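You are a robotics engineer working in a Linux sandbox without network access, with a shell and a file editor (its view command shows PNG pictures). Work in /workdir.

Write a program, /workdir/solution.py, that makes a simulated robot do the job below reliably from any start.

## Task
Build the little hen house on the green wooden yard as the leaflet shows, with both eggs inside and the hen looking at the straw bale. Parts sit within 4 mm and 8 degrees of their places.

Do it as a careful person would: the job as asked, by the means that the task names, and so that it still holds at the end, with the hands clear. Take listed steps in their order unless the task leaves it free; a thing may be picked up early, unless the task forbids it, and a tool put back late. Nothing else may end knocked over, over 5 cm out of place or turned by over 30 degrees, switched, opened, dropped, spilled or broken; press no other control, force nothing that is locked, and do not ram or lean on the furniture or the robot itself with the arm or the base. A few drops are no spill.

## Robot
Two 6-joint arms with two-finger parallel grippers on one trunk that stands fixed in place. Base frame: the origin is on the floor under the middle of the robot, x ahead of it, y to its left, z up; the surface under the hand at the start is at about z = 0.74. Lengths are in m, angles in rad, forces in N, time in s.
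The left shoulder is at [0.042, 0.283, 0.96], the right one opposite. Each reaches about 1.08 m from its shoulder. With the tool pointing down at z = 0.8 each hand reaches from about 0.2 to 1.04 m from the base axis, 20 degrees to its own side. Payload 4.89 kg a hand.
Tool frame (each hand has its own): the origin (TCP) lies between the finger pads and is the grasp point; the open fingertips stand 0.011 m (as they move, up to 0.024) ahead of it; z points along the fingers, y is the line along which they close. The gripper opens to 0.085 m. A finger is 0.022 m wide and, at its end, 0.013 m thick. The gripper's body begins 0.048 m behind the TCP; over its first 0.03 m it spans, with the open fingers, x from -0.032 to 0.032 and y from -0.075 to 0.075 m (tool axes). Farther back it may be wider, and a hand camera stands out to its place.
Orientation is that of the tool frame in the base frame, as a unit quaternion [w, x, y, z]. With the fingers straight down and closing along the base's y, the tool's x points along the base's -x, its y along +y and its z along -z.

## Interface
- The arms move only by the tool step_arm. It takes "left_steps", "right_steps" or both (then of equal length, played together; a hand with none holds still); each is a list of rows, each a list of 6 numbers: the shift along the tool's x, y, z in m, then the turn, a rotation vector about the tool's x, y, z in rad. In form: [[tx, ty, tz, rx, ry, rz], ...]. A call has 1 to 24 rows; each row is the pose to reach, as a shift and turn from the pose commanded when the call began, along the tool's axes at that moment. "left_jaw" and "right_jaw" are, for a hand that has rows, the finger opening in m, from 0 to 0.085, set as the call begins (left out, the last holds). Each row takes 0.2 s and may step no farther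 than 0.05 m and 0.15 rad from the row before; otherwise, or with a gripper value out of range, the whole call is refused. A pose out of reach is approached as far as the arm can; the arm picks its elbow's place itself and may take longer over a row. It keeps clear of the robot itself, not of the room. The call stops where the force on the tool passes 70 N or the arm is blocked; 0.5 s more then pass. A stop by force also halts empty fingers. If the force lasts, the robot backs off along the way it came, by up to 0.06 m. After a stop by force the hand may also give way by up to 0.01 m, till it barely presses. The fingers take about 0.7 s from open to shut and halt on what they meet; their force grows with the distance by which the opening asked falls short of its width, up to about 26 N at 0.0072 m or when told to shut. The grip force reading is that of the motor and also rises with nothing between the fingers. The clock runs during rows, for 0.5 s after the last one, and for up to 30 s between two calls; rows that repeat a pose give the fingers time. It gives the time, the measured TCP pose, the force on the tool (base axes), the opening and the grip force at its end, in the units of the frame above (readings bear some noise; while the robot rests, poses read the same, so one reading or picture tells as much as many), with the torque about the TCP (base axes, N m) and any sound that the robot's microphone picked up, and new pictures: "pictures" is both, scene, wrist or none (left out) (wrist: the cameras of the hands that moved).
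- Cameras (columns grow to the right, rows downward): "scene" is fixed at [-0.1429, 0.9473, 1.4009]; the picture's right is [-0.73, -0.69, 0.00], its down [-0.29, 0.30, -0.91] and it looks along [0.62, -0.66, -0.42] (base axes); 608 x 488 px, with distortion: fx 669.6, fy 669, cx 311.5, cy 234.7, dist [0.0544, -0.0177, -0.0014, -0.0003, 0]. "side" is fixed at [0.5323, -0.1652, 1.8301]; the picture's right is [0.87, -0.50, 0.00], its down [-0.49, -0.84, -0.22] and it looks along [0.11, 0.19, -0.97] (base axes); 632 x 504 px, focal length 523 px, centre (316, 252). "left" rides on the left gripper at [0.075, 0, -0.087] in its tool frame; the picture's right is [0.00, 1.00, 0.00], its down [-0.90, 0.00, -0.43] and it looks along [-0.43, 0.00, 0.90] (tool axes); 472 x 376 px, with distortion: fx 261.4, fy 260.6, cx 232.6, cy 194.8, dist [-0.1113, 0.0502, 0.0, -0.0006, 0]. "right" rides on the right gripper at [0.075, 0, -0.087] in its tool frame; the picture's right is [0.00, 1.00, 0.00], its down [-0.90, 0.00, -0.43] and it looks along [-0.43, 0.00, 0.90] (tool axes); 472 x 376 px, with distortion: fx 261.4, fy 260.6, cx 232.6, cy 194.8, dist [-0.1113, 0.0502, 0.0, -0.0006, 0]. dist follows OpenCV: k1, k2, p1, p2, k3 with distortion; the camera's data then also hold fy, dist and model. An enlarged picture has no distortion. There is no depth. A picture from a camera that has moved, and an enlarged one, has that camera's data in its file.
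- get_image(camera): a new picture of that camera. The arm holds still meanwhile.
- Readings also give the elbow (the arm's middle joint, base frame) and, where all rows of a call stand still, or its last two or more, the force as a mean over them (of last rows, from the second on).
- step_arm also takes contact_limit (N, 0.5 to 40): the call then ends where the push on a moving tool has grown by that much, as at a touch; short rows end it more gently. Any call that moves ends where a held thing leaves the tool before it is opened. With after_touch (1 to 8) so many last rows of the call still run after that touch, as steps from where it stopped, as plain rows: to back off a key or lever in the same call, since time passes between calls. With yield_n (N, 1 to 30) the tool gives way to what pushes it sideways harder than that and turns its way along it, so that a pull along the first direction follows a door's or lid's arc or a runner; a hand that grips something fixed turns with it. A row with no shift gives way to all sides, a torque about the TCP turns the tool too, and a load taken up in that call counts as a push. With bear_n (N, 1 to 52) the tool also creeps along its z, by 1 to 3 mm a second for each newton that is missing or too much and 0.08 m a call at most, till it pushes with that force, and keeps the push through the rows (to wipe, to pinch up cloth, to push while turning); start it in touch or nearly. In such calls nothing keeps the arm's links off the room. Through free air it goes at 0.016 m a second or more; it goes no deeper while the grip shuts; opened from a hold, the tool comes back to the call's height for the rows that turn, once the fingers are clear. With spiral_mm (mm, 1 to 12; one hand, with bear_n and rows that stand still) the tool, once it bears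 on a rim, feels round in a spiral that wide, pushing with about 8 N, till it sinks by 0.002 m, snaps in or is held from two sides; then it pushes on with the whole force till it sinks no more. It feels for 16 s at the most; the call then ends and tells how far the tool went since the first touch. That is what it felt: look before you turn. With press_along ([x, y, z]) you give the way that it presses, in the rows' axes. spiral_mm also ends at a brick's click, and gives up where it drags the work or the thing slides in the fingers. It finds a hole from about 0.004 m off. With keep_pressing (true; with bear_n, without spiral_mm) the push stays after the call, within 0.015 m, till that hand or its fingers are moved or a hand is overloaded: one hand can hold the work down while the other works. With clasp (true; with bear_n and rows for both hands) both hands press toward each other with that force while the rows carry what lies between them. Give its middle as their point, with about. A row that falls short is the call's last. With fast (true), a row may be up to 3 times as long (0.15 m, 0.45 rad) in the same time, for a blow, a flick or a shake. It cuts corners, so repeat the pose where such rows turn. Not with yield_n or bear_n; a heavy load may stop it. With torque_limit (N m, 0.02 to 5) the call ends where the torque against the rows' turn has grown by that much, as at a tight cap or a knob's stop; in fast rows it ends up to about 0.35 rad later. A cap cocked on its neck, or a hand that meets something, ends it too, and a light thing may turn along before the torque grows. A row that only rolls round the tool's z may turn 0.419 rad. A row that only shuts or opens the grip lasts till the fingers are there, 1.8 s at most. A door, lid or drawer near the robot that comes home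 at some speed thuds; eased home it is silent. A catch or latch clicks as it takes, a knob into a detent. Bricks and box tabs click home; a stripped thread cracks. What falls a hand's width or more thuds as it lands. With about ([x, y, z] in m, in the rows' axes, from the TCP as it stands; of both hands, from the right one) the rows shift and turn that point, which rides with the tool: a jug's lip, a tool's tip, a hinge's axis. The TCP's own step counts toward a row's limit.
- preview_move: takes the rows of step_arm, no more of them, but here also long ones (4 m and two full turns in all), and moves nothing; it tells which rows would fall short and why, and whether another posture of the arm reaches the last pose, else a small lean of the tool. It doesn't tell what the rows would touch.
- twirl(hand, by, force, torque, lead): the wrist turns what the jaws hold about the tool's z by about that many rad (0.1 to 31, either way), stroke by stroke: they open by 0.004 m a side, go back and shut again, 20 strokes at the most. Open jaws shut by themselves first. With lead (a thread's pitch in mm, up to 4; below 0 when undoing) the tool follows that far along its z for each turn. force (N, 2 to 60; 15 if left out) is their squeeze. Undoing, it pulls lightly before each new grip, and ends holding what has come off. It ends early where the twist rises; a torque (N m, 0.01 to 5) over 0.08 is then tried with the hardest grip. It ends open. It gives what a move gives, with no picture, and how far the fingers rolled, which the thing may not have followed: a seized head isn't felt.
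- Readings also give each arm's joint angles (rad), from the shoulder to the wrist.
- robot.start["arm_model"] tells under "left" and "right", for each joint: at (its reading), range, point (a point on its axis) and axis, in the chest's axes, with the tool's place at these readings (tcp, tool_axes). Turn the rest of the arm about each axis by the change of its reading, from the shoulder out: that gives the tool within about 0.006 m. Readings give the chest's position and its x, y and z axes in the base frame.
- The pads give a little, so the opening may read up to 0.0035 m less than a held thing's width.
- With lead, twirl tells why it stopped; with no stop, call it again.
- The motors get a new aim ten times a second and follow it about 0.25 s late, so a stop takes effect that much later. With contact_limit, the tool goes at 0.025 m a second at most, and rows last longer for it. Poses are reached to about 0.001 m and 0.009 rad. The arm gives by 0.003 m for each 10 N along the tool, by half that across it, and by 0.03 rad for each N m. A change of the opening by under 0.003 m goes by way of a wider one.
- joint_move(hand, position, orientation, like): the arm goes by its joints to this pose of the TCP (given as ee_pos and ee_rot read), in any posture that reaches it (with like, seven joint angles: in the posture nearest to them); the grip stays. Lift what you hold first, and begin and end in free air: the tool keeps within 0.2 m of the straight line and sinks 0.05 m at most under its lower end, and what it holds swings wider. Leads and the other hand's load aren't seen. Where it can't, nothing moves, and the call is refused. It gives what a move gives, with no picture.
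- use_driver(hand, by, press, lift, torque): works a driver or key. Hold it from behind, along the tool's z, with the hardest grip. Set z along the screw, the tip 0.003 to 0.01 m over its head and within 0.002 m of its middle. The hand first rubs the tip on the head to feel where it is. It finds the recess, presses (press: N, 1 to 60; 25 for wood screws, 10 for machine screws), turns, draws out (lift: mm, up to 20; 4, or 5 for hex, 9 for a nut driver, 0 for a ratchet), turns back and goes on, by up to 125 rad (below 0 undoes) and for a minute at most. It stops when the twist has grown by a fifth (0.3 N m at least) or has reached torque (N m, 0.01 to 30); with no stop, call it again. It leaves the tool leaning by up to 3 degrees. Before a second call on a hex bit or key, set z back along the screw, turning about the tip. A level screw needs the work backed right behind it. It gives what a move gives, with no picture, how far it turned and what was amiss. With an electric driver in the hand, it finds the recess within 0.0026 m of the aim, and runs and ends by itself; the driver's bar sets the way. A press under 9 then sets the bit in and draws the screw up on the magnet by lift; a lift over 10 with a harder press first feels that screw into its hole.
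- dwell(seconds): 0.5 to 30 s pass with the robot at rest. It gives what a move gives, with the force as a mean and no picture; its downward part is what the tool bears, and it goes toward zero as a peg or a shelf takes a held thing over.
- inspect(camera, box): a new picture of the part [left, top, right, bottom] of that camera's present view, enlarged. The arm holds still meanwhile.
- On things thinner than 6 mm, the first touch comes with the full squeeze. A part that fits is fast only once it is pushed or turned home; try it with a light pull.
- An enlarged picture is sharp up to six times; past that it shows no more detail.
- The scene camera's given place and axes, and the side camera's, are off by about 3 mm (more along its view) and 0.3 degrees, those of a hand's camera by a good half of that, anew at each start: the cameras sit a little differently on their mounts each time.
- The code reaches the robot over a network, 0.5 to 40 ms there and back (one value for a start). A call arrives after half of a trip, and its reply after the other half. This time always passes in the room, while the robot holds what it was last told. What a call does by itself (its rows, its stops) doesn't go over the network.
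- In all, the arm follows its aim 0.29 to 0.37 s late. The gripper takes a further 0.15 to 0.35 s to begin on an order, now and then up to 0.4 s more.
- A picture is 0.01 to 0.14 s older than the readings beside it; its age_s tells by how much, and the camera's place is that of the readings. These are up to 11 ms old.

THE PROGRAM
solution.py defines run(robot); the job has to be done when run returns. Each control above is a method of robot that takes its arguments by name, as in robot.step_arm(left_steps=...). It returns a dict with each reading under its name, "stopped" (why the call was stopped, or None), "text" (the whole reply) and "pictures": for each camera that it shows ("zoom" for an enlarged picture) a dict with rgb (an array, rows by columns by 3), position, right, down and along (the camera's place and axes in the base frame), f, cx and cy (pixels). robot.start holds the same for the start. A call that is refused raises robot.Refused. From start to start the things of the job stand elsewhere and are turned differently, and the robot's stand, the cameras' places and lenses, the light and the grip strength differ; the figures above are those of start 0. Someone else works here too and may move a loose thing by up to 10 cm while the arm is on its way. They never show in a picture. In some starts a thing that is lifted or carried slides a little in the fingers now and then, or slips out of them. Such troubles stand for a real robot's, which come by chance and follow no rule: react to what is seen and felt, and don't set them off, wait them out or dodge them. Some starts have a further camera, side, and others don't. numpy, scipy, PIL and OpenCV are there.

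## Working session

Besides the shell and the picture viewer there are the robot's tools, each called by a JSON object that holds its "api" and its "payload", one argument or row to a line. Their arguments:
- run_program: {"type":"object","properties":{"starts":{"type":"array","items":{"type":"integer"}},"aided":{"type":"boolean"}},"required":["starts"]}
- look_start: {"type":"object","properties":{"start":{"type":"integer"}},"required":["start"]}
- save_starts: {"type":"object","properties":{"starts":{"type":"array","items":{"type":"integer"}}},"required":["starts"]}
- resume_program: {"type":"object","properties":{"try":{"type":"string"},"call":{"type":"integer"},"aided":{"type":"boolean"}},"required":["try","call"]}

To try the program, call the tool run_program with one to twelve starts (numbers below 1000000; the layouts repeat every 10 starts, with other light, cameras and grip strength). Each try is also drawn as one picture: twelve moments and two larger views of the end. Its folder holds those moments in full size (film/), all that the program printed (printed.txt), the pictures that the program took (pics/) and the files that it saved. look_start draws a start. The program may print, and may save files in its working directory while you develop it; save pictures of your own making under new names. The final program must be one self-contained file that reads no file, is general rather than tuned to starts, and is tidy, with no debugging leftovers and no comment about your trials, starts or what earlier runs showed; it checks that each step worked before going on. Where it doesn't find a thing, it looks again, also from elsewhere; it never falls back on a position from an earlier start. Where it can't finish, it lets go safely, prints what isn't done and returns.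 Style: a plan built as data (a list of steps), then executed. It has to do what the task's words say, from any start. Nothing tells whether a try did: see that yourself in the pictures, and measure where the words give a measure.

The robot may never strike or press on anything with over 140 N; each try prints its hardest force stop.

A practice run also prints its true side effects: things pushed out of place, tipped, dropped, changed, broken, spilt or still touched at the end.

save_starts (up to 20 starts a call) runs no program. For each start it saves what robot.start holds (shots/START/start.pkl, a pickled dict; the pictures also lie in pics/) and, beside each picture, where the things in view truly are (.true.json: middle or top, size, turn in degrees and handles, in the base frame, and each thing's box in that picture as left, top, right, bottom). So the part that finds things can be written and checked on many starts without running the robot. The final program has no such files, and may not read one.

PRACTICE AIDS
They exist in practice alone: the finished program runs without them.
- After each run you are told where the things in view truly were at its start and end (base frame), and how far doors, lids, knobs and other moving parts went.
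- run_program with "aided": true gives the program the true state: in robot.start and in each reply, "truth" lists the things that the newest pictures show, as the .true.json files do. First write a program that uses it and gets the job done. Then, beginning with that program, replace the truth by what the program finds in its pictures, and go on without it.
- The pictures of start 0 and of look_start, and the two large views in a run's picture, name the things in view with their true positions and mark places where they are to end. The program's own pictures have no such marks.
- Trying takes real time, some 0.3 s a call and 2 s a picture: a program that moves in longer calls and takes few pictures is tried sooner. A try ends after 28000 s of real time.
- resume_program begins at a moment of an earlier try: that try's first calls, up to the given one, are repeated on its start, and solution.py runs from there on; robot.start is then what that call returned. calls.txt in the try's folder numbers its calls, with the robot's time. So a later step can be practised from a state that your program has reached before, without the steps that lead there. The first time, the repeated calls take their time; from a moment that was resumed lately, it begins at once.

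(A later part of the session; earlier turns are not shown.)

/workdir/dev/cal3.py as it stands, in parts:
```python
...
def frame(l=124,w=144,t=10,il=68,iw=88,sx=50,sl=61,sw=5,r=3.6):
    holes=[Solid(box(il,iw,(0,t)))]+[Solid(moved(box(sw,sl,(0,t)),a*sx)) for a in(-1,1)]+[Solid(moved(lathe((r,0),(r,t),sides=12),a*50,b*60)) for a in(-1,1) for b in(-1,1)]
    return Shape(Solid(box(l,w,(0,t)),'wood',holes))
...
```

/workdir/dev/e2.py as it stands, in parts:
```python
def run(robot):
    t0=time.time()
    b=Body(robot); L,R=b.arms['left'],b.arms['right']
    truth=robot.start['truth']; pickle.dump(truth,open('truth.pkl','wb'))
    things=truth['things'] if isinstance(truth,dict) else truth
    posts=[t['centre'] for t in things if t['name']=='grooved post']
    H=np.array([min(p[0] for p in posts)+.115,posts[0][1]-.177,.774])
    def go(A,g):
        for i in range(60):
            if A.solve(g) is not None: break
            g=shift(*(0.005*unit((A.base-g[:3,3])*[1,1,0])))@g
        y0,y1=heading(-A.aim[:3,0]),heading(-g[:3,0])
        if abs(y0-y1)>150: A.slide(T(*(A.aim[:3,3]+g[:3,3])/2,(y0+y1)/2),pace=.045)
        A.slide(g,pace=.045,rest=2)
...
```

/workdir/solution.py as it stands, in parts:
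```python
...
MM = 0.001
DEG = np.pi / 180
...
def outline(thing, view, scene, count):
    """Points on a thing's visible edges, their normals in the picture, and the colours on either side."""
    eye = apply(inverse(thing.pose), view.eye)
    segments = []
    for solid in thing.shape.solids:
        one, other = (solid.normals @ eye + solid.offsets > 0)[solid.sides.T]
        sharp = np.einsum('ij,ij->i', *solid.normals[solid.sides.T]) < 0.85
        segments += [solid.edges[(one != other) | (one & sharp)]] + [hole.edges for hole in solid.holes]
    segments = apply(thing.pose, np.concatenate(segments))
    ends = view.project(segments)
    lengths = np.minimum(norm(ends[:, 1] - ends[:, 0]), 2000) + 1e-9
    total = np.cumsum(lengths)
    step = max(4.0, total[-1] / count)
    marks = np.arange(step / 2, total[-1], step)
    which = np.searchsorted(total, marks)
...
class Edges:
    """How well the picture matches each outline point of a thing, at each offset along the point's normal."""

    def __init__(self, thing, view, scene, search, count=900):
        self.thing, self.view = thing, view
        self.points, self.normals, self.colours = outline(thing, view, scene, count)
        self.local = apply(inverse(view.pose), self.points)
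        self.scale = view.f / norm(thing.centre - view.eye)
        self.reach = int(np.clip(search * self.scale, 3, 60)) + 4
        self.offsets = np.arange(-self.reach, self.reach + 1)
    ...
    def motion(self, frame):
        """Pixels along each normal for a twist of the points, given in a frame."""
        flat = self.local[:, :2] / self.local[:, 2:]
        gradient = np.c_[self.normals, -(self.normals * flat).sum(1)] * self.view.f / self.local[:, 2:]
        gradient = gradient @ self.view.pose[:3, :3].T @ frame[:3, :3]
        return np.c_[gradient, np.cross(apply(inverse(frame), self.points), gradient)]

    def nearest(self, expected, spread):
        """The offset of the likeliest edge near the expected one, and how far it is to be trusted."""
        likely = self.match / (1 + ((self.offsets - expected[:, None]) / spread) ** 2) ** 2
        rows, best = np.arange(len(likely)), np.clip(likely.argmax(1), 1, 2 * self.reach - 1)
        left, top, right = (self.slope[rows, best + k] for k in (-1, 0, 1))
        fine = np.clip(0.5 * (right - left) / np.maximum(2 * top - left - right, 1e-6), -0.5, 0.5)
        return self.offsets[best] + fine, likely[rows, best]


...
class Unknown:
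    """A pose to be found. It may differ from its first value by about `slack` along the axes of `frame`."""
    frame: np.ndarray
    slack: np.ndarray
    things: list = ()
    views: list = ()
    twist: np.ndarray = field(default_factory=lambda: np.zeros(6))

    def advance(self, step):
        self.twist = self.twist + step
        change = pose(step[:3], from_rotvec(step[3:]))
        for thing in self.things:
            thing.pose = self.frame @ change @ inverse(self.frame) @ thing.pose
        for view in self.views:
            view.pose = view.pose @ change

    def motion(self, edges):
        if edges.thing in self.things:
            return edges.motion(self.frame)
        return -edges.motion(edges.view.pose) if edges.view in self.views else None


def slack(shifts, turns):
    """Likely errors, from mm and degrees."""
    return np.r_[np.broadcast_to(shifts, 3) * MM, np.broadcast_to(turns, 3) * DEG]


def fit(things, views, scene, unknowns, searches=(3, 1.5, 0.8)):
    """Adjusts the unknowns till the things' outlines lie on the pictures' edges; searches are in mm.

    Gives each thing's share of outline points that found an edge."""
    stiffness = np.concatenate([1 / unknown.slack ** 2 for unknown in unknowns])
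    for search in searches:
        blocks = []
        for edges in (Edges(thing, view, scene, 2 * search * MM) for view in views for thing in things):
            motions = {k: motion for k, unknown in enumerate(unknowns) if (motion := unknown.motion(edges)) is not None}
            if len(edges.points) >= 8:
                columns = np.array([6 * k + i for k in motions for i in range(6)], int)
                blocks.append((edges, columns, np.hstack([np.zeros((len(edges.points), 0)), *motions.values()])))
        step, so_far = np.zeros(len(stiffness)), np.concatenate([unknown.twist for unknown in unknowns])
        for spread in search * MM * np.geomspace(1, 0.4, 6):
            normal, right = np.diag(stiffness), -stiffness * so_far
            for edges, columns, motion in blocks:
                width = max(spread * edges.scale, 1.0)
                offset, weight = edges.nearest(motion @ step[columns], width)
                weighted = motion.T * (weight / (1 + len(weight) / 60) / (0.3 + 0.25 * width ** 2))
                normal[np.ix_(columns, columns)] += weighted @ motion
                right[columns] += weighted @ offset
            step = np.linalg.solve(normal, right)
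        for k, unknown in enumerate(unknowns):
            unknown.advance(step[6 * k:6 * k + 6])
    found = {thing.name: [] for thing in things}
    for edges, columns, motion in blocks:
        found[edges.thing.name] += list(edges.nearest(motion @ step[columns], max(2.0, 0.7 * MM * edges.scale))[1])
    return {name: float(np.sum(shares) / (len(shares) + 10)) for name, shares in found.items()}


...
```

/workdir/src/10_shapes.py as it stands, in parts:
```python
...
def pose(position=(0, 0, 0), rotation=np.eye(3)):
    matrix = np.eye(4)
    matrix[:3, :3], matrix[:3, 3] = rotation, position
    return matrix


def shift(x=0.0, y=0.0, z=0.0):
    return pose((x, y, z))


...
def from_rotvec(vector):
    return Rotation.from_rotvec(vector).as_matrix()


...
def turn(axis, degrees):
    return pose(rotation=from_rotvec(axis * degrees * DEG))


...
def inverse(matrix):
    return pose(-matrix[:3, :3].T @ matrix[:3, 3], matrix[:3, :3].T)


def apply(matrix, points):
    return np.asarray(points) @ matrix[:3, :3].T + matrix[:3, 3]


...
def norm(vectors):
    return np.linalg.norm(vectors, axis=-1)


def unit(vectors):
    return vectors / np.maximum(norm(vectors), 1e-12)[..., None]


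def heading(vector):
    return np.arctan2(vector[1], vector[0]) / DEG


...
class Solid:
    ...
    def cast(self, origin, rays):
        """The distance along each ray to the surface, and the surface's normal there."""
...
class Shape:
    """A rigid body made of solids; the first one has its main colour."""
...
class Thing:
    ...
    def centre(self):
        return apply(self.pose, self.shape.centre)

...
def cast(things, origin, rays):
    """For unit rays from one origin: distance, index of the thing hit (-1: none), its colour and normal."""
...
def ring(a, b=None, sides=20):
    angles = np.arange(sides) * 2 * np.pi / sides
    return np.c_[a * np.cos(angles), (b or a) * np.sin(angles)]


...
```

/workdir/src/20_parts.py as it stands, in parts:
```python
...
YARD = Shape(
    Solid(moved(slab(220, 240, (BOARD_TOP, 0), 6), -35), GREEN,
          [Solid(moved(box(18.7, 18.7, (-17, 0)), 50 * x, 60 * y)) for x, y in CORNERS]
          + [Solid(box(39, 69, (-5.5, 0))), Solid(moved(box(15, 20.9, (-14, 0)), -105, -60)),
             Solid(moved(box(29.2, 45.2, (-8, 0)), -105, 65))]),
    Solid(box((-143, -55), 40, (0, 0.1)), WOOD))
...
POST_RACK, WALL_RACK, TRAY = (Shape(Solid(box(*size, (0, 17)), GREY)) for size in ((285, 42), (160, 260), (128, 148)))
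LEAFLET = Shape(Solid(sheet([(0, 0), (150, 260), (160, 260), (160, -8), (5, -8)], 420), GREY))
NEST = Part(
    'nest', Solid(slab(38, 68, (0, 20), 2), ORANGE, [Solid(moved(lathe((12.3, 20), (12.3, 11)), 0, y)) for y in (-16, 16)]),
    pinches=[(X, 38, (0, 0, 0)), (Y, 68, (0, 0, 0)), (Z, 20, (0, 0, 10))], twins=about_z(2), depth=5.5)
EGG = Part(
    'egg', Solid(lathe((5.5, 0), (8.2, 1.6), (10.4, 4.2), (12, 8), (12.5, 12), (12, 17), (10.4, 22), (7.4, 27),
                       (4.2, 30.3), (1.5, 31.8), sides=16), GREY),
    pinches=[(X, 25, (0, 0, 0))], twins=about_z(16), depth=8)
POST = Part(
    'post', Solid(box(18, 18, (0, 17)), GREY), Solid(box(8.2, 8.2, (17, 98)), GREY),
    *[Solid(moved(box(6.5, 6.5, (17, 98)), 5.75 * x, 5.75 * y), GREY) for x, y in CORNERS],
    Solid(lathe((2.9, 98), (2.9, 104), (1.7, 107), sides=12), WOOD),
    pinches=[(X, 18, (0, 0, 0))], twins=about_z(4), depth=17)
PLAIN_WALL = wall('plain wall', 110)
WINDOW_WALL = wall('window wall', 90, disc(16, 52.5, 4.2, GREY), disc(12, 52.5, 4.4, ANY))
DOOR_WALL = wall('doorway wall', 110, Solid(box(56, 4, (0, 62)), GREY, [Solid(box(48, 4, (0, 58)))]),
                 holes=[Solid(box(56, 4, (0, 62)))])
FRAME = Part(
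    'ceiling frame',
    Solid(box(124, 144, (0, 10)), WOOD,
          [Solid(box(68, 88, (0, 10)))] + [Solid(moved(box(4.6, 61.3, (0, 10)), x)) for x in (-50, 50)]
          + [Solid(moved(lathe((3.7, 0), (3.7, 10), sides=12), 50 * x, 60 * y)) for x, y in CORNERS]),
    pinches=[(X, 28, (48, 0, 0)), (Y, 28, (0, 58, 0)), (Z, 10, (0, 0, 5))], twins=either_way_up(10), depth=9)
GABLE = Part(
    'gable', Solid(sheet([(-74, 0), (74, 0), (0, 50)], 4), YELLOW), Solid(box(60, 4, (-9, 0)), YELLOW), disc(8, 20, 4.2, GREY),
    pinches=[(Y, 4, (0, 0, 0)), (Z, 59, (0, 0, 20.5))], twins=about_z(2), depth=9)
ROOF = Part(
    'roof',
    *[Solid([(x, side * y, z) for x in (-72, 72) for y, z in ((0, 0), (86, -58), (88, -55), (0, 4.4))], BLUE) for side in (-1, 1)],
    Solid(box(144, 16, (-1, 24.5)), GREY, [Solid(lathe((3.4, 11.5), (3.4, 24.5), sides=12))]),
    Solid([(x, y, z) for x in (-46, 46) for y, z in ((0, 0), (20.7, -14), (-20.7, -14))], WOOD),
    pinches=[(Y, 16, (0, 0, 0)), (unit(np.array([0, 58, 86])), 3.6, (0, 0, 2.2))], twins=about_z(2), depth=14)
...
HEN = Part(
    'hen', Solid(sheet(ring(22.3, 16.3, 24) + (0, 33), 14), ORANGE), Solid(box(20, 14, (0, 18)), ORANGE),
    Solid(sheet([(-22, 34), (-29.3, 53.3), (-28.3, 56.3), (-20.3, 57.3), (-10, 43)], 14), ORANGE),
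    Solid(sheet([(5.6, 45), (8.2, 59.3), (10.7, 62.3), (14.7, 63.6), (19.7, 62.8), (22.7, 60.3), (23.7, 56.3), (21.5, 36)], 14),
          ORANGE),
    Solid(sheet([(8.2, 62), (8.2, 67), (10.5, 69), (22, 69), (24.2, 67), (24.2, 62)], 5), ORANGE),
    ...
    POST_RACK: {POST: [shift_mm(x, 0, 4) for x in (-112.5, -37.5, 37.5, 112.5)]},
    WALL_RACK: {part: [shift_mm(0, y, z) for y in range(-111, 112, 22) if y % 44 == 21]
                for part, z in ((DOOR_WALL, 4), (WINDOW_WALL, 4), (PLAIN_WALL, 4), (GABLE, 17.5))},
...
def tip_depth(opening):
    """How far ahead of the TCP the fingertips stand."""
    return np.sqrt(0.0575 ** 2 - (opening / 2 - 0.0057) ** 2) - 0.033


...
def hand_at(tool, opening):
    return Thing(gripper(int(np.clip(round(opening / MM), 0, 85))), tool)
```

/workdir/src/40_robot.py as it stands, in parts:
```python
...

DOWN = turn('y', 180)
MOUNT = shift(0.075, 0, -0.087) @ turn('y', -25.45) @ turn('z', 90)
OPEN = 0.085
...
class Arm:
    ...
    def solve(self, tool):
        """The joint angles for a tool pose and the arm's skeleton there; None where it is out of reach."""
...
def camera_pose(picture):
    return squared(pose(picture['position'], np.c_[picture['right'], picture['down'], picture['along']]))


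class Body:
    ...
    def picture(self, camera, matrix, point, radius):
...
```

```bash
cd /workdir; sed -i 's/for y in range(-111, 112, 22) if y % 44 == 21\]/for y in (-111, -67, -22, 22, 67, 111)]/' src/20_parts.py
cat > src/30_vision.py <<'E'


# ---------------------------------------------------------------- pictures

# Typical tints of each colour: (red - green, yellow - blue) as shares of the brightness.
TINTS = {GREEN: [(-0.13, 0.12), (-0.25, 0.2)], BLUE: [(-0.11, -0.14)], GREY: [(0.005, -0.015)],
         WOOD: [(0.03, 0.09), (0.08, 0.125), (0.095, 0.155)], PINK: [(0.14, 0.01), (0.19, 0.025)],
         YELLOW: [(0.02, 0.25), (0.085, 0.26), (0.11, 0.33)], ORANGE: [(0.165, 0.17), (0.18, 0.23), (0.25, 0.28), (0.36, 0.19)]}


def shade_table():
    """For each colour and tint number, how likely the tint is to be that colour. The last number stands for darkness."""
    tints = np.array(list(itertools.product(np.linspace(-0.4, 0.6, 100), repeat=2)))
    apart = np.array([norm(tints[:, None] - TINTS[colour]).min(1) for colour in range(ANY)])
    weight = np.exp((apart.min(0) - apart) / 0.012)
    table = np.c_[weight / weight.sum(0), np.full(ANY, 0.45)]
    return np.vstack([table, np.ones(table.shape[1])]).astype(np.float32)


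SHADES = shade_table()
DICE = np.random.default_rng(0)


def tint_numbers(rgb):
    red, green, blue = np.moveaxis(rgb, -1, 0)
    total = red + green + blue + 0.03
    a, b = (np.clip((v / total + 0.4) * 99 + 0.5, 0, 99).astype(np.int16) for v in (red - green, (red + green) / 2 - blue))
    return np.where(total < 0.3, 10000, 100 * a + b)


class View:
    """An undistorted picture, where it was taken from (the axes are right, down and along) and the hands at the time."""

    def __init__(self, picture, matrix, camera, hands=()):
        self.pose, self.camera, self.hands = matrix, camera, list(hands)
        self.f, self.middle = picture['f'], np.array([picture['cx'], picture['cy']]) - 0.5
        self.rgb = np.asarray(picture['rgb'], np.float32) / 255
        self.size = np.array(self.rgb.shape[1::-1])
        if picture.get('dist') is not None:
            lens, plain = (np.array([[self.f, 0, self.middle[0]], [0, fy, self.middle[1]], [0, 0, 1]])
                           for fy in (picture['fy'], self.f))
            self.rgb = cv2.undistort(self.rgb, lens, np.array(picture['dist']), None, plain)
        self.rgb = cv2.GaussianBlur(self.rgb, (0, 0), 0.8)

    @property
    def eye(self):
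        return self.pose[:3, 3]

    def scale(self, point):
        """Pixels per metre at a point."""
        return self.f / norm(point - self.eye)

    def project(self, points):
        local = (np.asarray(points) - self.eye) @ self.pose[:3, :3]
        return self.f * local[..., :2] / np.maximum(local[..., 2:], 1e-3) + self.middle

    def rays(self, pixels):
        flat = (np.asarray(pixels) - self.middle) / self.f
        return unit(np.concatenate([flat, np.ones_like(flat[..., :1])], -1)) @ self.pose[:3, :3].T

    def holds(self, pixels, border=0):
        return np.all((pixels >= border) & (pixels <= self.size - 1 - border), axis=-1)

    def sample(self, image, pixels):
        return cv2.remap(image, pixels.astype(np.float32), None, cv2.INTER_LINEAR, borderMode=cv2.BORDER_REPLICATE)

    def lookup(self, image, pixels):
        column, row = np.moveaxis(np.clip(pixels + 0.5, 0, self.size - 1).astype(int), -1, 0)
        return image[row, column]

    def depths(self, things):
        """How far off the given things and the hands are at each pixel."""
        coarse = np.dstack(np.meshgrid(*[np.arange(1.5, length, 4) for length in self.size]))
        depth = cast(things + self.hands, self.eye, self.rays(coarse.reshape(-1, 2)))[0].reshape(coarse.shape[:2])
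        return cv2.resize(np.minimum(depth, 9).astype(np.float32), tuple(self.size), interpolation=cv2.INTER_NEAREST)


def views_of(thing, views):
    return [view for view in views if view.holds(view.project(thing.centre), -0.5 * thing.shape.radius * view.scale(thing.centre))]


# ---------------------------------------------------------------- fitting outlines to pictures

def outline(thing, view, scene, count):
    """Points on a thing's visible edges, their normals in the picture, the colours on either side, and their spacing."""
    eye = apply(inverse(thing.pose), view.eye)
    segments = []
    for solid in thing.shape.solids:
        one, other = (solid.normals @ eye + solid.offsets > 0)[solid.sides.T]
        sharp = np.einsum('ij,ij->i', *solid.normals[solid.sides.T]) < 0.85
        segments += [solid.edges[(one != other) | (one & sharp)]] + [hole.edges for hole in solid.holes]
    segments = apply(thing.pose, np.concatenate(segments))
    ends = view.project(segments)
    lengths = np.minimum(norm(ends[:, 1] - ends[:, 0]), 2000) + 1e-9
    total = np.cumsum(np.r_[lengths, 0])
    step = max(4.0, total[-1] / count)
    marks = np.arange(step / 2, total[-1], step)
    which = np.searchsorted(total, marks)
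    share = ((total[which] - marks) / lengths[which])[:, None]
    points = segments[which, 0] * share + segments[which, 1] * (1 - share)
    normals = unit(ends[which, 1] - ends[which, 0]) @ np.array([[0.0, 1.0], [-1.0, 0.0]])
    inside = view.holds(view.project(points), 6)
    points, normals = points[inside], normals[inside]
    pixels, reach = view.project(points), norm(points - view.eye)
    rays = view.rays(np.vstack([pixels - 1.5 * normals, pixels + 1.5 * normals]))
    seen = cast([thing] + [other for other in scene if other is not thing] + view.hands, view.eye, rays)
    depth, owner, colour, facing = (a.reshape(2, len(points), *a.shape[1:]) for a in seen)
    behind, leeway = np.minimum(depth, 9) - reach, 1 * MM + 8 * reach / view.f
    own = (owner == 0) & (np.abs(behind) < leeway)
    hits = rays.reshape(facing.shape) * np.minimum(depth, 9)[..., None]
    stepped = np.abs(((hits[0] - hits[1]) * facing).sum(2)).max(0) > 1.5 * MM
    differs = (colour[0] != colour[1]) | ((facing[0] * facing[1]).sum(1) < 0.85) | stepped
    keep = own.any(0) & (behind.min(0) > -leeway) & differs
    return points[keep], normals[keep], colour[:, keep], step


class Edges:
    """How well the picture matches each outline point of a thing, at each offset along the point's normal."""

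    def __init__(self, thing, view, scene, search, count=700):
        self.thing, self.view, self.scale = thing, view, view.scale(thing.centre)
        self.points, self.normals, colours, self.spacing = outline(thing, view, scene, count)
        self.local = apply(inverse(view.pose), self.points)
        self.reach = int(np.clip(search * self.scale, 3, 70)) + 4
        self.offsets = np.arange(-self.reach, self.reach + 1)
        self.usable = len(self.points) >= 8
        if not self.usable:
            return
        along = self.normals[:, None, ::-1] * (1, -1)
        pixels = view.project(self.points)[:, None] + self.normals[:, None] * self.offsets[:, None]
        strip = sum(view.sample(view.rgb, pixels + along * k) for k in (-1.5, 0, 1.5)) / 3
        self.slope = norm(np.gradient(strip, axis=1)) / (strip.mean(2) + 0.25)
        peak = (self.slope >= np.roll(self.slope, 1, 1)) & (self.slope > np.roll(self.slope, -1, 1))
        peak[:, :3] = peak[:, -3:] = False
        self.match = peak * view.holds(pixels) * self.slope ** 2 / (self.slope ** 2 + 0.035 ** 2)
        tints = tint_numbers(strip)
        for here, across, aside in ((colours[0], colours[1], 3), (colours[1], colours[0], -3)):
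            beside = np.roll(tints, aside, 1)
            telling = (here == ANY) & ~np.isin(across, (GREY, WOOD, ANY))
            agreement = SHADES[here[:, None], beside] - 0.6 * telling[:, None] * SHADES[across[:, None], beside]
            self.match *= np.minimum(0.25 + 1.2 * agreement, 1)

    def motion(self, frame):
        """Pixels along each normal for a twist of the points, given in a frame."""
        flat = self.local[:, :2] / self.local[:, 2:]
        gradient = np.c_[self.normals, -(self.normals * flat).sum(1)] * self.view.f / self.local[:, 2:]
        gradient = gradient @ self.view.pose[:3, :3].T @ frame[:3, :3]
        return np.c_[gradient, np.cross(apply(inverse(frame), self.points), gradient)]

    def nearest(self, expected, spread):
        """The offset of the likeliest edge near the expected one, and how far it is to be trusted."""
        likely = self.match / (1 + ((self.offsets - expected[:, None]) / spread) ** 2) ** 2
        rows, best = np.arange(len(likely)), np.clip(likely.argmax(1), 1, 2 * self.reach - 1)
        left, top, right = (self.slope[rows, best + k] for k in (-1, 0, 1))
        fine = np.clip(0.5 * (right - left) / np.maximum(2 * top - left - right, 1e-6), -0.5, 0.5)
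        return self.offsets[best] + fine, likely[rows, best]

    def support(self, offsets, spread):
        """The summed match for each row of offsets, where an edge counts within about a spread of pixels."""
        width = max(spread, 1.0)
        blurred = self.match @ np.exp(-0.5 * ((self.offsets[:, None] - self.offsets) / width) ** 2)
        columns = np.clip(offsets + self.reach + 0.5, 0, 2 * self.reach).astype(int)
        return np.minimum(blurred, 1)[np.arange(len(self.points)), columns].sum(1)


@dataclass(eq=False)
class Unknown:
    """A pose to be found. It may differ from its first value by about `slack` along the axes of `frame`."""
    frame: np.ndarray
    slack: np.ndarray
    things: list = ()
    views: list = ()
    twist: np.ndarray = field(default_factory=lambda: np.zeros(6))

    def advance(self, step):
        self.twist = self.twist + step
        change = pose(step[:3], from_rotvec(step[3:]))
        for thing in self.things:
            thing.pose = self.frame @ change @ inverse(self.frame) @ thing.pose
        for view in self.views:
            view.pose = view.pose @ change

    def motion(self, edges):
        if edges.thing in self.things:
            return edges.motion(self.frame)
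        return -edges.motion(edges.view.pose) if edges.view in self.views else None


def slack(shifts, turns):
    """Likely errors, from mm and degrees."""
    return np.r_[np.broadcast_to(shifts, 3) * MM, np.broadcast_to(turns, 3) * DEG]


def edges_of(things, views, scene, search, count=700):
    every = (Edges(thing, view, scene, search, count) for thing in things for view in views_of(thing, views))
    return [edges for edges in every if edges.usable]


def fit(things, views, scene, unknowns, searches):
    """Adjusts the unknowns till the things' outlines lie on the pictures' edges; searches are in mm."""
    stiffness = np.concatenate([1 / unknown.slack ** 2 for unknown in unknowns])
    for search in searches:
        blocks = []
        for edges in edges_of(things, views, scene, 2 * search * MM):
            motions = {k: motion for k, unknown in enumerate(unknowns) if (motion := unknown.motion(edges)) is not None}
            blocks.append((edges, [6 * k + i for k in motions for i in range(6)], np.hstack(list(motions.values()))))
        step, so_far = np.zeros(len(stiffness)), np.concatenate([unknown.twist for unknown in unknowns])
        for spread in search * MM * np.geomspace(1, 0.4, 6):
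            normal, right = np.diag(stiffness), -stiffness * so_far
            for edges, columns, motion in blocks:
                width = max(spread * edges.scale, 1.0)
                offset, weight = edges.nearest(motion @ step[columns], width)
                weighted = motion.T * (weight / (1 + len(weight) / 60) / (0.3 + 0.25 * width ** 2))
                normal[np.ix_(columns, columns)] += weighted @ motion
                right[columns] += weighted @ offset
            step = np.linalg.solve(normal, right)
        for k, unknown in enumerate(unknowns):
            unknown.advance(step[6 * k:6 * k + 6])


def align(thing, views, scene, unknown):
    """Tries many twists within the unknown's slack, and takes the one under which most outline points meet edges."""
    span = unknown.slack[:3].max() + unknown.slack[3:].max() * thing.shape.radius * 0.6
    strips = [(edges, edges.motion(unknown.frame)) for edges in edges_of([thing], views, scene, 2.5 * span, 250)]
    count = sum(len(edges.points) for edges, _ in strips) + 1
    twists = np.zeros((1, 6))
    for size in (1, 0.5, 0.25, 0.12):
        twists = np.vstack([twists, twists[DICE.integers(len(twists), size=700)] + DICE.normal(size=(700, 6)) * unknown.slack * size])
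        score = sum(edges.support(twists @ motion.T, 0.3 * size * span * edges.scale) for edges, motion in strips) / count
        twists = twists[np.argsort(0.006 * norm(twists / unknown.slack) ** 2 - score)[:25]]
    unknown.advance(twists[0])


@dataclass
class Likeness:
    """share: from 0 to 1, how well the pictures bear a pose out; weight: the mm of outline for it, less those against."""
    share: float
    weight: float


def likeness(thing, views, scene):
    strips = edges_of([thing], views, scene, 2 * MM, 400)
    found = [edges.nearest(np.zeros(len(edges.points)), max(2.0, 0.8 * MM * edges.scale))[1] for edges in strips]
    if not found:
        return Likeness(0.0, 0.0)
    lengths = np.concatenate([np.full(len(edges.points), edges.spacing / edges.scale / MM) for edges in strips])
    colours, agreement = [], []
    for edges in strips:
        corners = np.clip(edges.view.project(thing.corners), 0, edges.view.size - 1)
        pixels = DICE.uniform(corners.min(0), corners.max(0), (500, 2))
        others = [other for other in scene if other is not thing] + edges.view.hands
        _, owner, colour, _ = cast([thing] + others, edges.view.eye, edges.view.rays(pixels))
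        colours += list(colour[owner == 0])
        agreement += list(SHADES[colour, tint_numbers(edges.view.lookup(edges.view.rgb, pixels))][owner == 0])
    colours, agreement, found = np.array(colours), np.array(agreement), np.concatenate(found)
    filled = min([(agreement[colours == c].sum() + 5) / ((colours == c).sum() + 5) / (0.85 if c == thing.shape.colour else 0.5)
                  for c in set(colours)] + [1])
    return Likeness(filled * found.sum() / (len(found) + 10), (filled * found - 0.35) @ lengths)


def measure(thing, views, scene, leeway, axes=np.eye(3)):
    """Corrects a thing's pose from pictures, by about the leeway along the axes at most, and tells how well it then fits."""
    unknown = Unknown(pose(thing.centre, axes), leeway, [thing])
    align(thing, views, scene, unknown)
    fit([thing], views, scene, [unknown], (1.5, 0.7))
    return likeness(thing, views, scene)


# ---------------------------------------------------------------- searching pictures

def flat_guesses(shape, views, centre, extent, yaws):
    """Likely poses of a thing that stands level, from the rim of its face at the height of `centre`."""
    cell, body = 2.5 * MM, shape.solids[0]
    level = 0.0 if shape is LEAFLET else body.high[2]
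    grid = centre + np.dstack(np.meshgrid(*[np.arange(-half, half, cell) for half in extent], [0]))
    ways = ring(1, sides=16)
    total, seen = np.zeros((16, *grid.shape[:2]), np.float32), np.full(grid.shape[:2], 0.3, np.float32)
    for view in views:
        pixels = view.project(grid)
        clear = view.holds(pixels, 4) & (view.lookup(view.depths([]), pixels) > 1)
        clear = cv2.erode(clear.astype(np.uint8), np.ones((5, 5)))
        flat = view.sample(cv2.GaussianBlur(view.rgb, (0, 0), 0.3 * cell * view.f / (view.eye[2] - centre[2])), pixels)
        down, right, _ = np.gradient(flat) / (flat.mean(2, keepdims=True) + 0.25)
        slopes = np.array([norm(right * x + down * y) for x, y in ways[:8]])
        slopes = np.maximum(slopes - np.roll(slopes, 4, 0), 0)
        shade = SHADES[shape.colour, tint_numbers(flat)]
        for k, step in enumerate((2 * ways[:, ::-1]).round().astype(int)):
            inner, outer = np.roll(shade, step, (0, 1)), np.roll(shade, -step, (0, 1))
            total[k] += clear * slopes[k % 8] / (slopes[k % 8] + 0.1) * inner * (1 - outer * (shape.colour != WOOD))
        seen += clear
    evidence = [cv2.GaussianBlur(layer / seen, (0, 0), 0.9) for layer in total]
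    rim = []
    for piece in (body, *body.holes):
        for a, b in piece.edges[np.all(np.abs(piece.edges[..., 2] - level) < 1e-6, axis=1)]:
            outward = unit(np.cross(b - a, Z))
            outward *= np.sign(outward @ (a - piece.centre)) * (1 if piece is body else -1)
            count = int(norm(b - a) / (12 * MM))
            rim += [(a + (b - a) * (k + 0.5) / count, outward) for k in range(count)]
    points, normals = np.array(rim).transpose(1, 0, 2)
    border = int(shape.radius / cell) + 2
    evidence, (height, width), peaks = np.pad(evidence, ((0, 0), (border, border), (border, border))), seen.shape, []
    for yaw in yaws:
        steps = (apply(turn(Z, yaw), points) / cell).round().astype(int) + border
        layers = ((heading(normals.T) + yaw) / 22.5).round().astype(int) % 16
        score = sum(evidence[k, y:y + height, x:x + width] for k, (x, y, _) in zip(layers, steps))
        for _ in range(3):
            row, column = np.unravel_index(score.argmax(), score.shape)
            peaks.append((-score[row, column], pose(grid[row, column] - level * Z) @ turn(Z, yaw)))
            cv2.circle(score, (int(column), int(row)), 12, 0, -1)
    return distinct([matrix for _, matrix in sorted(peaks, key=lambda peak: peak[0])], 25 * MM, 15, 4)


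def distinct(poses, distance, degrees, count, twins=(np.eye(4),)):
    """The first few of the poses that differ from each other."""
    kept, copies = [], np.zeros((0, 4, 4))
    for matrix in poses:
        cosines = (np.einsum('kij,ij->k', copies[:, :3, :3], matrix[:3, :3]) - 1) / 2
        if not np.any((norm(copies[:, :3, 3] - matrix[:3, 3]) < distance) & (cosines > np.cos(degrees * DEG))):
            kept.append(matrix)
            copies = np.vstack([copies, matrix @ np.array(twins)])
            if len(kept) == count:
                break
    return kept


class Blots:
    """The patches of a colour in a view that the known things don't account for."""

    def __init__(self, view, colour, scene):
        self.view, self.depth = view, view.depths(scene)
        alike = [thing for thing in scene if any(solid.colour == colour for solid in thing.shape.solids)]
        known = cv2.dilate((view.depths(alike) < 9).astype(np.uint8), np.ones((5, 5))) > 0
        coloured = SHADES[colour, tint_numbers(view.rgb)] > 0.5
        self.mask = coloured & ~known
        self.distance = cv2.distanceTransform((~self.mask).astype(np.uint8), cv2.DIST_L2, 3)
        self.unsure = coloured & known

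    def misfit(self, points, tolerance):
        """From 0 where a point falls on a patch to 1 where it is well off; 0.5 where the view can't tell."""
        pixels, reach = self.view.project(points), norm(points - self.view.eye)
        hidden = ~self.view.holds(pixels) | (self.view.lookup(self.depth, pixels) < reach - 5 * MM)
        off = np.minimum(self.view.lookup(self.distance, pixels) * reach / self.view.f / tolerance, 1)
        return np.where(hidden | self.view.lookup(self.unsure, pixels), np.minimum(off, 0.5), off)

    def spill(self, points):
        """For each set of points, how much of the colour lies just outside their outline."""
        pixels, ways = self.view.project(points), ring(1, sides=8)
        extreme = np.take_along_axis(pixels, (pixels @ ways.T).argmax(1)[..., None], 1)
        beyond = extreme + ways * 4 * MM * self.view.scale(points[:, 0])[:, None, None]
        return (self.view.lookup(self.mask, beyond) & self.view.holds(beyond)).mean(1)


def spread_out(points, count):
    """Some of the points, as far from each other as may be."""
    chosen, apart = [], norm(points - points.mean(0))
    for _ in range(min(count, len(points))):
        chosen.append(points[apart.argmax()])
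        apart = np.minimum(apart, norm(points - chosen[-1])) if len(chosen) > 1 else norm(points - chosen[-1])
    return np.array(chosen)


def colour_spots(part, blots, centre, extent):
    """Places around `centre`, which is at the table's height, where the views agree on the part's colour."""
    points = []
    for blot in blots:
        pixels = np.argwhere(blot.mask)[:, ::-1]
        if len(pixels):
            rays = blot.view.rays(pixels[DICE.integers(len(pixels), size=min(len(pixels) // 2, 3000))])
            heights = centre[2] + np.minimum(DICE.exponential(0.03, len(rays)), 0.2)
            points += list(blot.view.eye + rays * ((heights - blot.view.eye[2]) / np.minimum(rays[:, 2], -0.05))[:, None])
    points = np.reshape(points, (-1, 3))
    points = points[np.all(np.abs(points - centre)[:, :2] < extent, axis=1)]
    misfits = np.array([blot.misfit(points, 3 * MM) for blot in blots])
    points = points[(misfits == 1).sum(0) <= 0.3 * (misfits < 0.5).sum(0)]
    spots = []
    while len(points) >= 5 and len(spots) < 8:
        trial = points[DICE.integers(len(points), size=40)]
        near = norm(points - trial[:, None]) < 1.2 * part.radius
        spots.append(points[near[near.sum(1).argmax()]])
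        points = points[norm(points - spots[-1].mean(0)) > 1.3 * part.radius]
    return [spot for spot in spots if len(spot) >= 5]


def colour_guesses(part, blots, spot, floor):
    """Likely poses of a part, lying in any way, that cover a spot of its colour."""
    probes = spread_out(np.vstack([Shape(solid).wire for solid in part.solids if solid.colour == part.colour]), 32) - part.centre
    blots = [blot for blot in blots if blot.view.holds(blot.view.project(spot.mean(0)))]
    turns = Rotation.random(4000, random_state=DICE).as_matrix()
    centres = (spot[DICE.integers(len(spot), size=4000)] + spot.mean(0)) / 2 + DICE.normal(size=(4000, 3)) * 0.1 * part.radius
    for size in (1, 0.7, 0.5, 0.35, 0.25, 0.15, 0.1, 0.0):
        points = centres[:, None] + probes @ turns.transpose(0, 2, 1)
        tolerance = 2 * MM + 0.3 * size * part.radius
        cost = sum(blot.misfit(points, tolerance).mean(1) + 0.5 * blot.spill(points) for blot in blots) / max(len(blots), 1)
        height = points[..., 2].min(1) - floor
        cost = cost + 20 * np.maximum(-height, 0) + 1.5 * np.maximum(height - 0.01, 0)
        best = [pose(centres[k], turns[k]) for k in np.argsort(cost)[:300]]
        best = np.array(distinct(best, 0.2 * part.radius, 20, 40, [turn_only(twin) for twin in part.twins]))
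        if size:
            parents = np.r_[np.arange(len(best)), DICE.integers(len(best), size=1200)]
            twists = DICE.normal(size=(len(parents), 6)) * size * np.repeat([0.15 * part.radius, 0.25], 3)
            twists[:len(best)] = 0
            centres, turns = best[parents, :3, 3] + twists[:, :3], from_rotvec(twists[:, 3:]) @ best[parents, :3, :3]
    return [matrix @ shift(*-part.centre) for matrix in best[:5]]


def turn_only(matrix):
    return pose(rotation=matrix[:3, :3])
E
cat > dev/dv.py <<'E'
import pickle,glob,sys,time,os
for _f in sorted(glob.glob('/workdir/src/*.py')): exec(compile(open(_f).read(),_f,'exec'))
np.set_printoptions(precision=2,suppress=True,linewidth=200)
def quat2R(q): return Rotation.from_quat([q[1],q[2],q[3],q[0]]).as_matrix()
def overlay(view,things,scene=(),scale=1,count=2500):
    im=cv2.resize((np.clip(view.rgb,0,1)*255).astype(np.uint8),None,fx=scale,fy=scale,interpolation=cv2.INTER_CUBIC)
    for t in things:
        pts=outline(t,view,list(scene)+list(things),count)[0]
        for p in ((view.project(pts)+0.5)*scale-0.5): cv2.circle(im,tuple(np.round(p*8).astype(int)),6,(255,0,0) if t.shape.colour not in(ORANGE,PINK) else (0,255,255),-1,cv2.LINE_AA,3)
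    return im
def sheet_png(ims,out='/workdir/v/m.png',cols=4):
    w=max(i.shape[1] for i in ims);h=max(i.shape[0] for i in ims);cols=min(cols,len(ims))
    W=np.zeros((h*((len(ims)+cols-1)//cols),w*cols,3),np.uint8)
    for k,i in enumerate(ims): W[k//cols*h:k//cols*h+i.shape[0],k%cols*w:k%cols*w+i.shape[1]]=i
    cv2.imwrite(out,W[...,::-1])
MOUNTS={'left':MOUNT.copy(),'right':MOUNT.copy()}
def tool_of(p,h): return pose(p['reply'][h+'_ee_pos'],quat2R(p['reply'][h+'_ee_rot']))
def load(f,h=None):
    p=pickle.load(open(f if f.endswith('pkl') else f+'.pkl','rb')); h=h or p['side']; hands=[]
    if h+'_ee_pos' in p['reply']:
        tool=pose(p['reply'][h+'_ee_pos'],camera_pose(p)[:3,:3]@MOUNT[:3,:3].T)
        hands=[hand_at(tool_of(p,s),p['reply'][s+'_width']) for s in('left','right')]
    else: tool=camera_pose(p)@inverse(shift(0,0,-0.0015*(h=='right'))@MOUNT)
    v=View(p,tool@MOUNTS[h],h,hands); v.p=p; v.tool=tool; return v
def rectify(v,frame,xr,zr,s=0.1,grid=10):
    X_,Z_=np.meshgrid(np.arange(*xr,s),np.arange(zr[1],zr[0],-s))
    px=v.project(apply(frame,np.dstack([X_,0*X_,Z_])*MM))
    im=(np.clip(v.sample(v.rgb,px),0,1)*255).astype(np.uint8)
    for x in range(int(np.ceil(xr[0]/grid))*grid,xr[1],grid):
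        u=int((x-xr[0])/s); im[::3,u]=(0,255,255); cv2.putText(im,str(x),(u+2,10),0,.4,(0,0,255))
    for z in range(int(np.ceil((zr[0]+1)/grid))*grid,zr[1],grid):
        u=int((zr[1]-z)/s); im[u,::3]=(0,255,255); cv2.putText(im,str(z),(0,u-2),0,.4,(0,0,255))
    return im
def dataset(n):
    """views of a survey run, with calibrated mounts"""
    D=glob.glob(f'/workdir/runs/01[01]_start{n}')[0]+'/'
    truth=pickle.load(open(D+'truth.pkl','rb')); truth=truth['things'] if isinstance(truth,dict) else truth
    H,m=pickle.load(open(D+'cal.pkl','rb')); MOUNTS.update(m)
    names=[os.path.basename(f)[:-4] for f in sorted(glob.glob(D+'*.pkl')) if 'truth' not in f and 'cal.' not in f]
    return H,{k:load(D+k) for k in names},truth
NAMES={'grooved post':(POST,0),'plain wall':(PLAIN_WALL,0),'window wall':(WINDOW_WALL,0),'doorway wall':(DOOR_WALL,0),'ceiling frame':(FRAME,90),'roof gable':(GABLE,0),'hen house roof':(ROOF,90),'nesting block':(NEST,90),'wooden egg':(EGG,0)}
def truth_things(H,tr):
    out=[Thing(YARD,H),Thing(TRAY,H@shift(-.081,-.336,-.0255)),Thing(WALL_RACK,H@shift(.083,-.280,-.0255)),Thing(POST_RACK,H@shift(-.0025,.177,-.0255)),
         Thing(HEN,H@shift(-.117,-.370,-.0215)@turn(Z,-90))]
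    for t in tr:
        if t['name'] in NAMES: s,y=NAMES[t['name']]; out.append(Thing(s,shift(*t['centre'])@turn(Z,t['yaw']+y)@shift(*-s.centre)))
    return out
def nm(s): return getattr(s,'name',None) or [k for k,v in globals().items() if v is s][0]
E
python3 - <<'E'
import re
s=open('/workdir/src/40_robot.py').read()
s=s.replace("turn('y'","turn(Y").replace("turn('z'","turn(Z").replace('UP','Z')
s=re.sub(r'def tip_depth.*?\n\n\n','',s,flags=re.S)
open('/workdir/src/40_robot.py','w').write(s)
E
cat > dev/t1.py <<'E'
exec(open('/workdir/dev/dv.py').read())
for n in map(int,sys.argv[1:]):
    H,V,tr=dataset(n); T=truth_things(H,tr)
    vs=[v for k,v in V.items() if k[1]=='s' and k[-1] in'ab']
    scene=[Thing(YARD,H)]
    for shape,z,c,ext,yaws in((POST_RACK,-8.5,(.03,0),(.3,.6),np.arange(-90,90,2.)),(WALL_RACK,-8.5,(.03,0),(.3,.6),np.arange(-90,90,2.)),(TRAY,-8.5,(.03,0),(.3,.6),np.arange(-90,90,3.)),(FRAME,-17,(.03,0),(.3,.6),np.arange(-90,90,3.)),(LEAFLET,-28,(.27,0),(.12,.3),np.arange(-30,30,1.))):
        t0=time.time(); G=flat_guesses(shape,vs,apply(H,(*c,z*MM)),ext,yaws); t1=time.time(); out=[]
        for g in G:
            t=Thing(shape,g); l=measure(t,vs,scene,slack((3,3,3),(2,2,2)) if shape is FRAME else slack((3,3,1),(.01,.01,1.5))); out.append((l.weight,l.share,t))
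        w,s,t=max(out,key=lambda o:o[0]); scene.append(t)
        e=[norm(x.centre-t.centre)*1000 for x in T if x.shape is shape]
        print(n,nm(shape),'%.1f+%.1fs'%(t1-t0,time.time()-t1),[(round(w),round(float(s),2)) for w,s,_ in out],np.array(e),(inverse(H)@t.pose)[:3,3]*1000,round(heading(t.pose[:3,0]),1))
E
python3 dev/t1.py 30 35 37
```

```text
30 POST_RACK 2.1+0.9s [(1145, 0.79), (90, 0.42), (908, 0.72), (962, 0.69)] [0.33] [ -2.6  176.97 -25.81] 0.0
30 WALL_RACK 2.8+1.0s [(1046, 0.74), (280, 0.44), (375, 0.49), (-81, 0.32)] [0.4] [  83.18 -279.88  -25.17] 0.0
30 TRAY 2.7+0.5s [(1070, 0.82), (0, 0.0), (0, 0.0), (0, 0.0)] [0.38] [ -80.72 -335.87  -25.28] 0.0
30 ceiling frame 3.1+1.4s [(1928, 0.71), (370, 0.41), (443, 0.43), (-158, 0.31)] [0.78] [-56.34 363.   -25.98] -70.3
30 LEAFLET 1.1+0.2s [(22, 0.27), (0, 0.0), (-12, 0.25), (39, 0.32)] [] [237.95 213.05 -27.99] 7.4
35 POST_RACK 2.8+0.7s [(1104, 0.75), (162, 0.47), (933, 0.69), (844, 0.67)] [0.25] [ -2.29 176.87 -25.49] 0.1
35 WALL_RACK 2.7+0.7s [(1019, 0.72), (344, 0.46), (315, 0.46), (-196, 0.27)] [1.06] [  82.54 -280.16  -24.56] 0.1
35 TRAY 1.8+0.3s [(978, 0.78), (0, 0.0), (0, 0.0), (-5, 0.23)] [0.76] [ -81.15 -336.1   -24.77] 0.1
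35 ceiling frame 2.2+1.0s [(1701, 0.66), (308, 0.4), (-921, 0.17), (-884, 0.18)] [0.13] [-94.41 368.88 -25.59] -15.4
35 LEAFLET 0.6+0.0s [(0, 0.0), (0, 0.0), (-37, 0.18), (0, 0.0)] [] [ 254.49 -299.97  -28.  ] 4.0
37 POST_RACK 2.8+0.7s [(1359, 0.84), (1059, 0.76), (1100, 0.74), (72, 0.4)] [0.28] [ -2.36 176.97 -25.26] -0.1
37 WALL_RACK 2.0+0.7s [(1040, 0.73), (319, 0.45), (356, 0.48), (-161, 0.28)] [0.46] [  83.06 -279.97  -25.04] 0.1
37 TRAY 2.3+0.5s [(1177, 0.87), (0, 0.0), (0, 0.0), (0, 0.0)] [0.69] [ -80.83 -335.91  -24.83] 0.0
37 ceiling frame 3.1+1.0s [(1895, 0.69), (252, 0.39), (563, 0.46), (-223, 0.3)] [0.2] [-78.69 364.04 -25.67] 2.0
37 LEAFLET 0.7+0.0s [(0, 0.0), (0, 0.0), (0, 0.0), (0, 0.0)] [] [ 297.47 -282.5   -28.  ] 2.0
```

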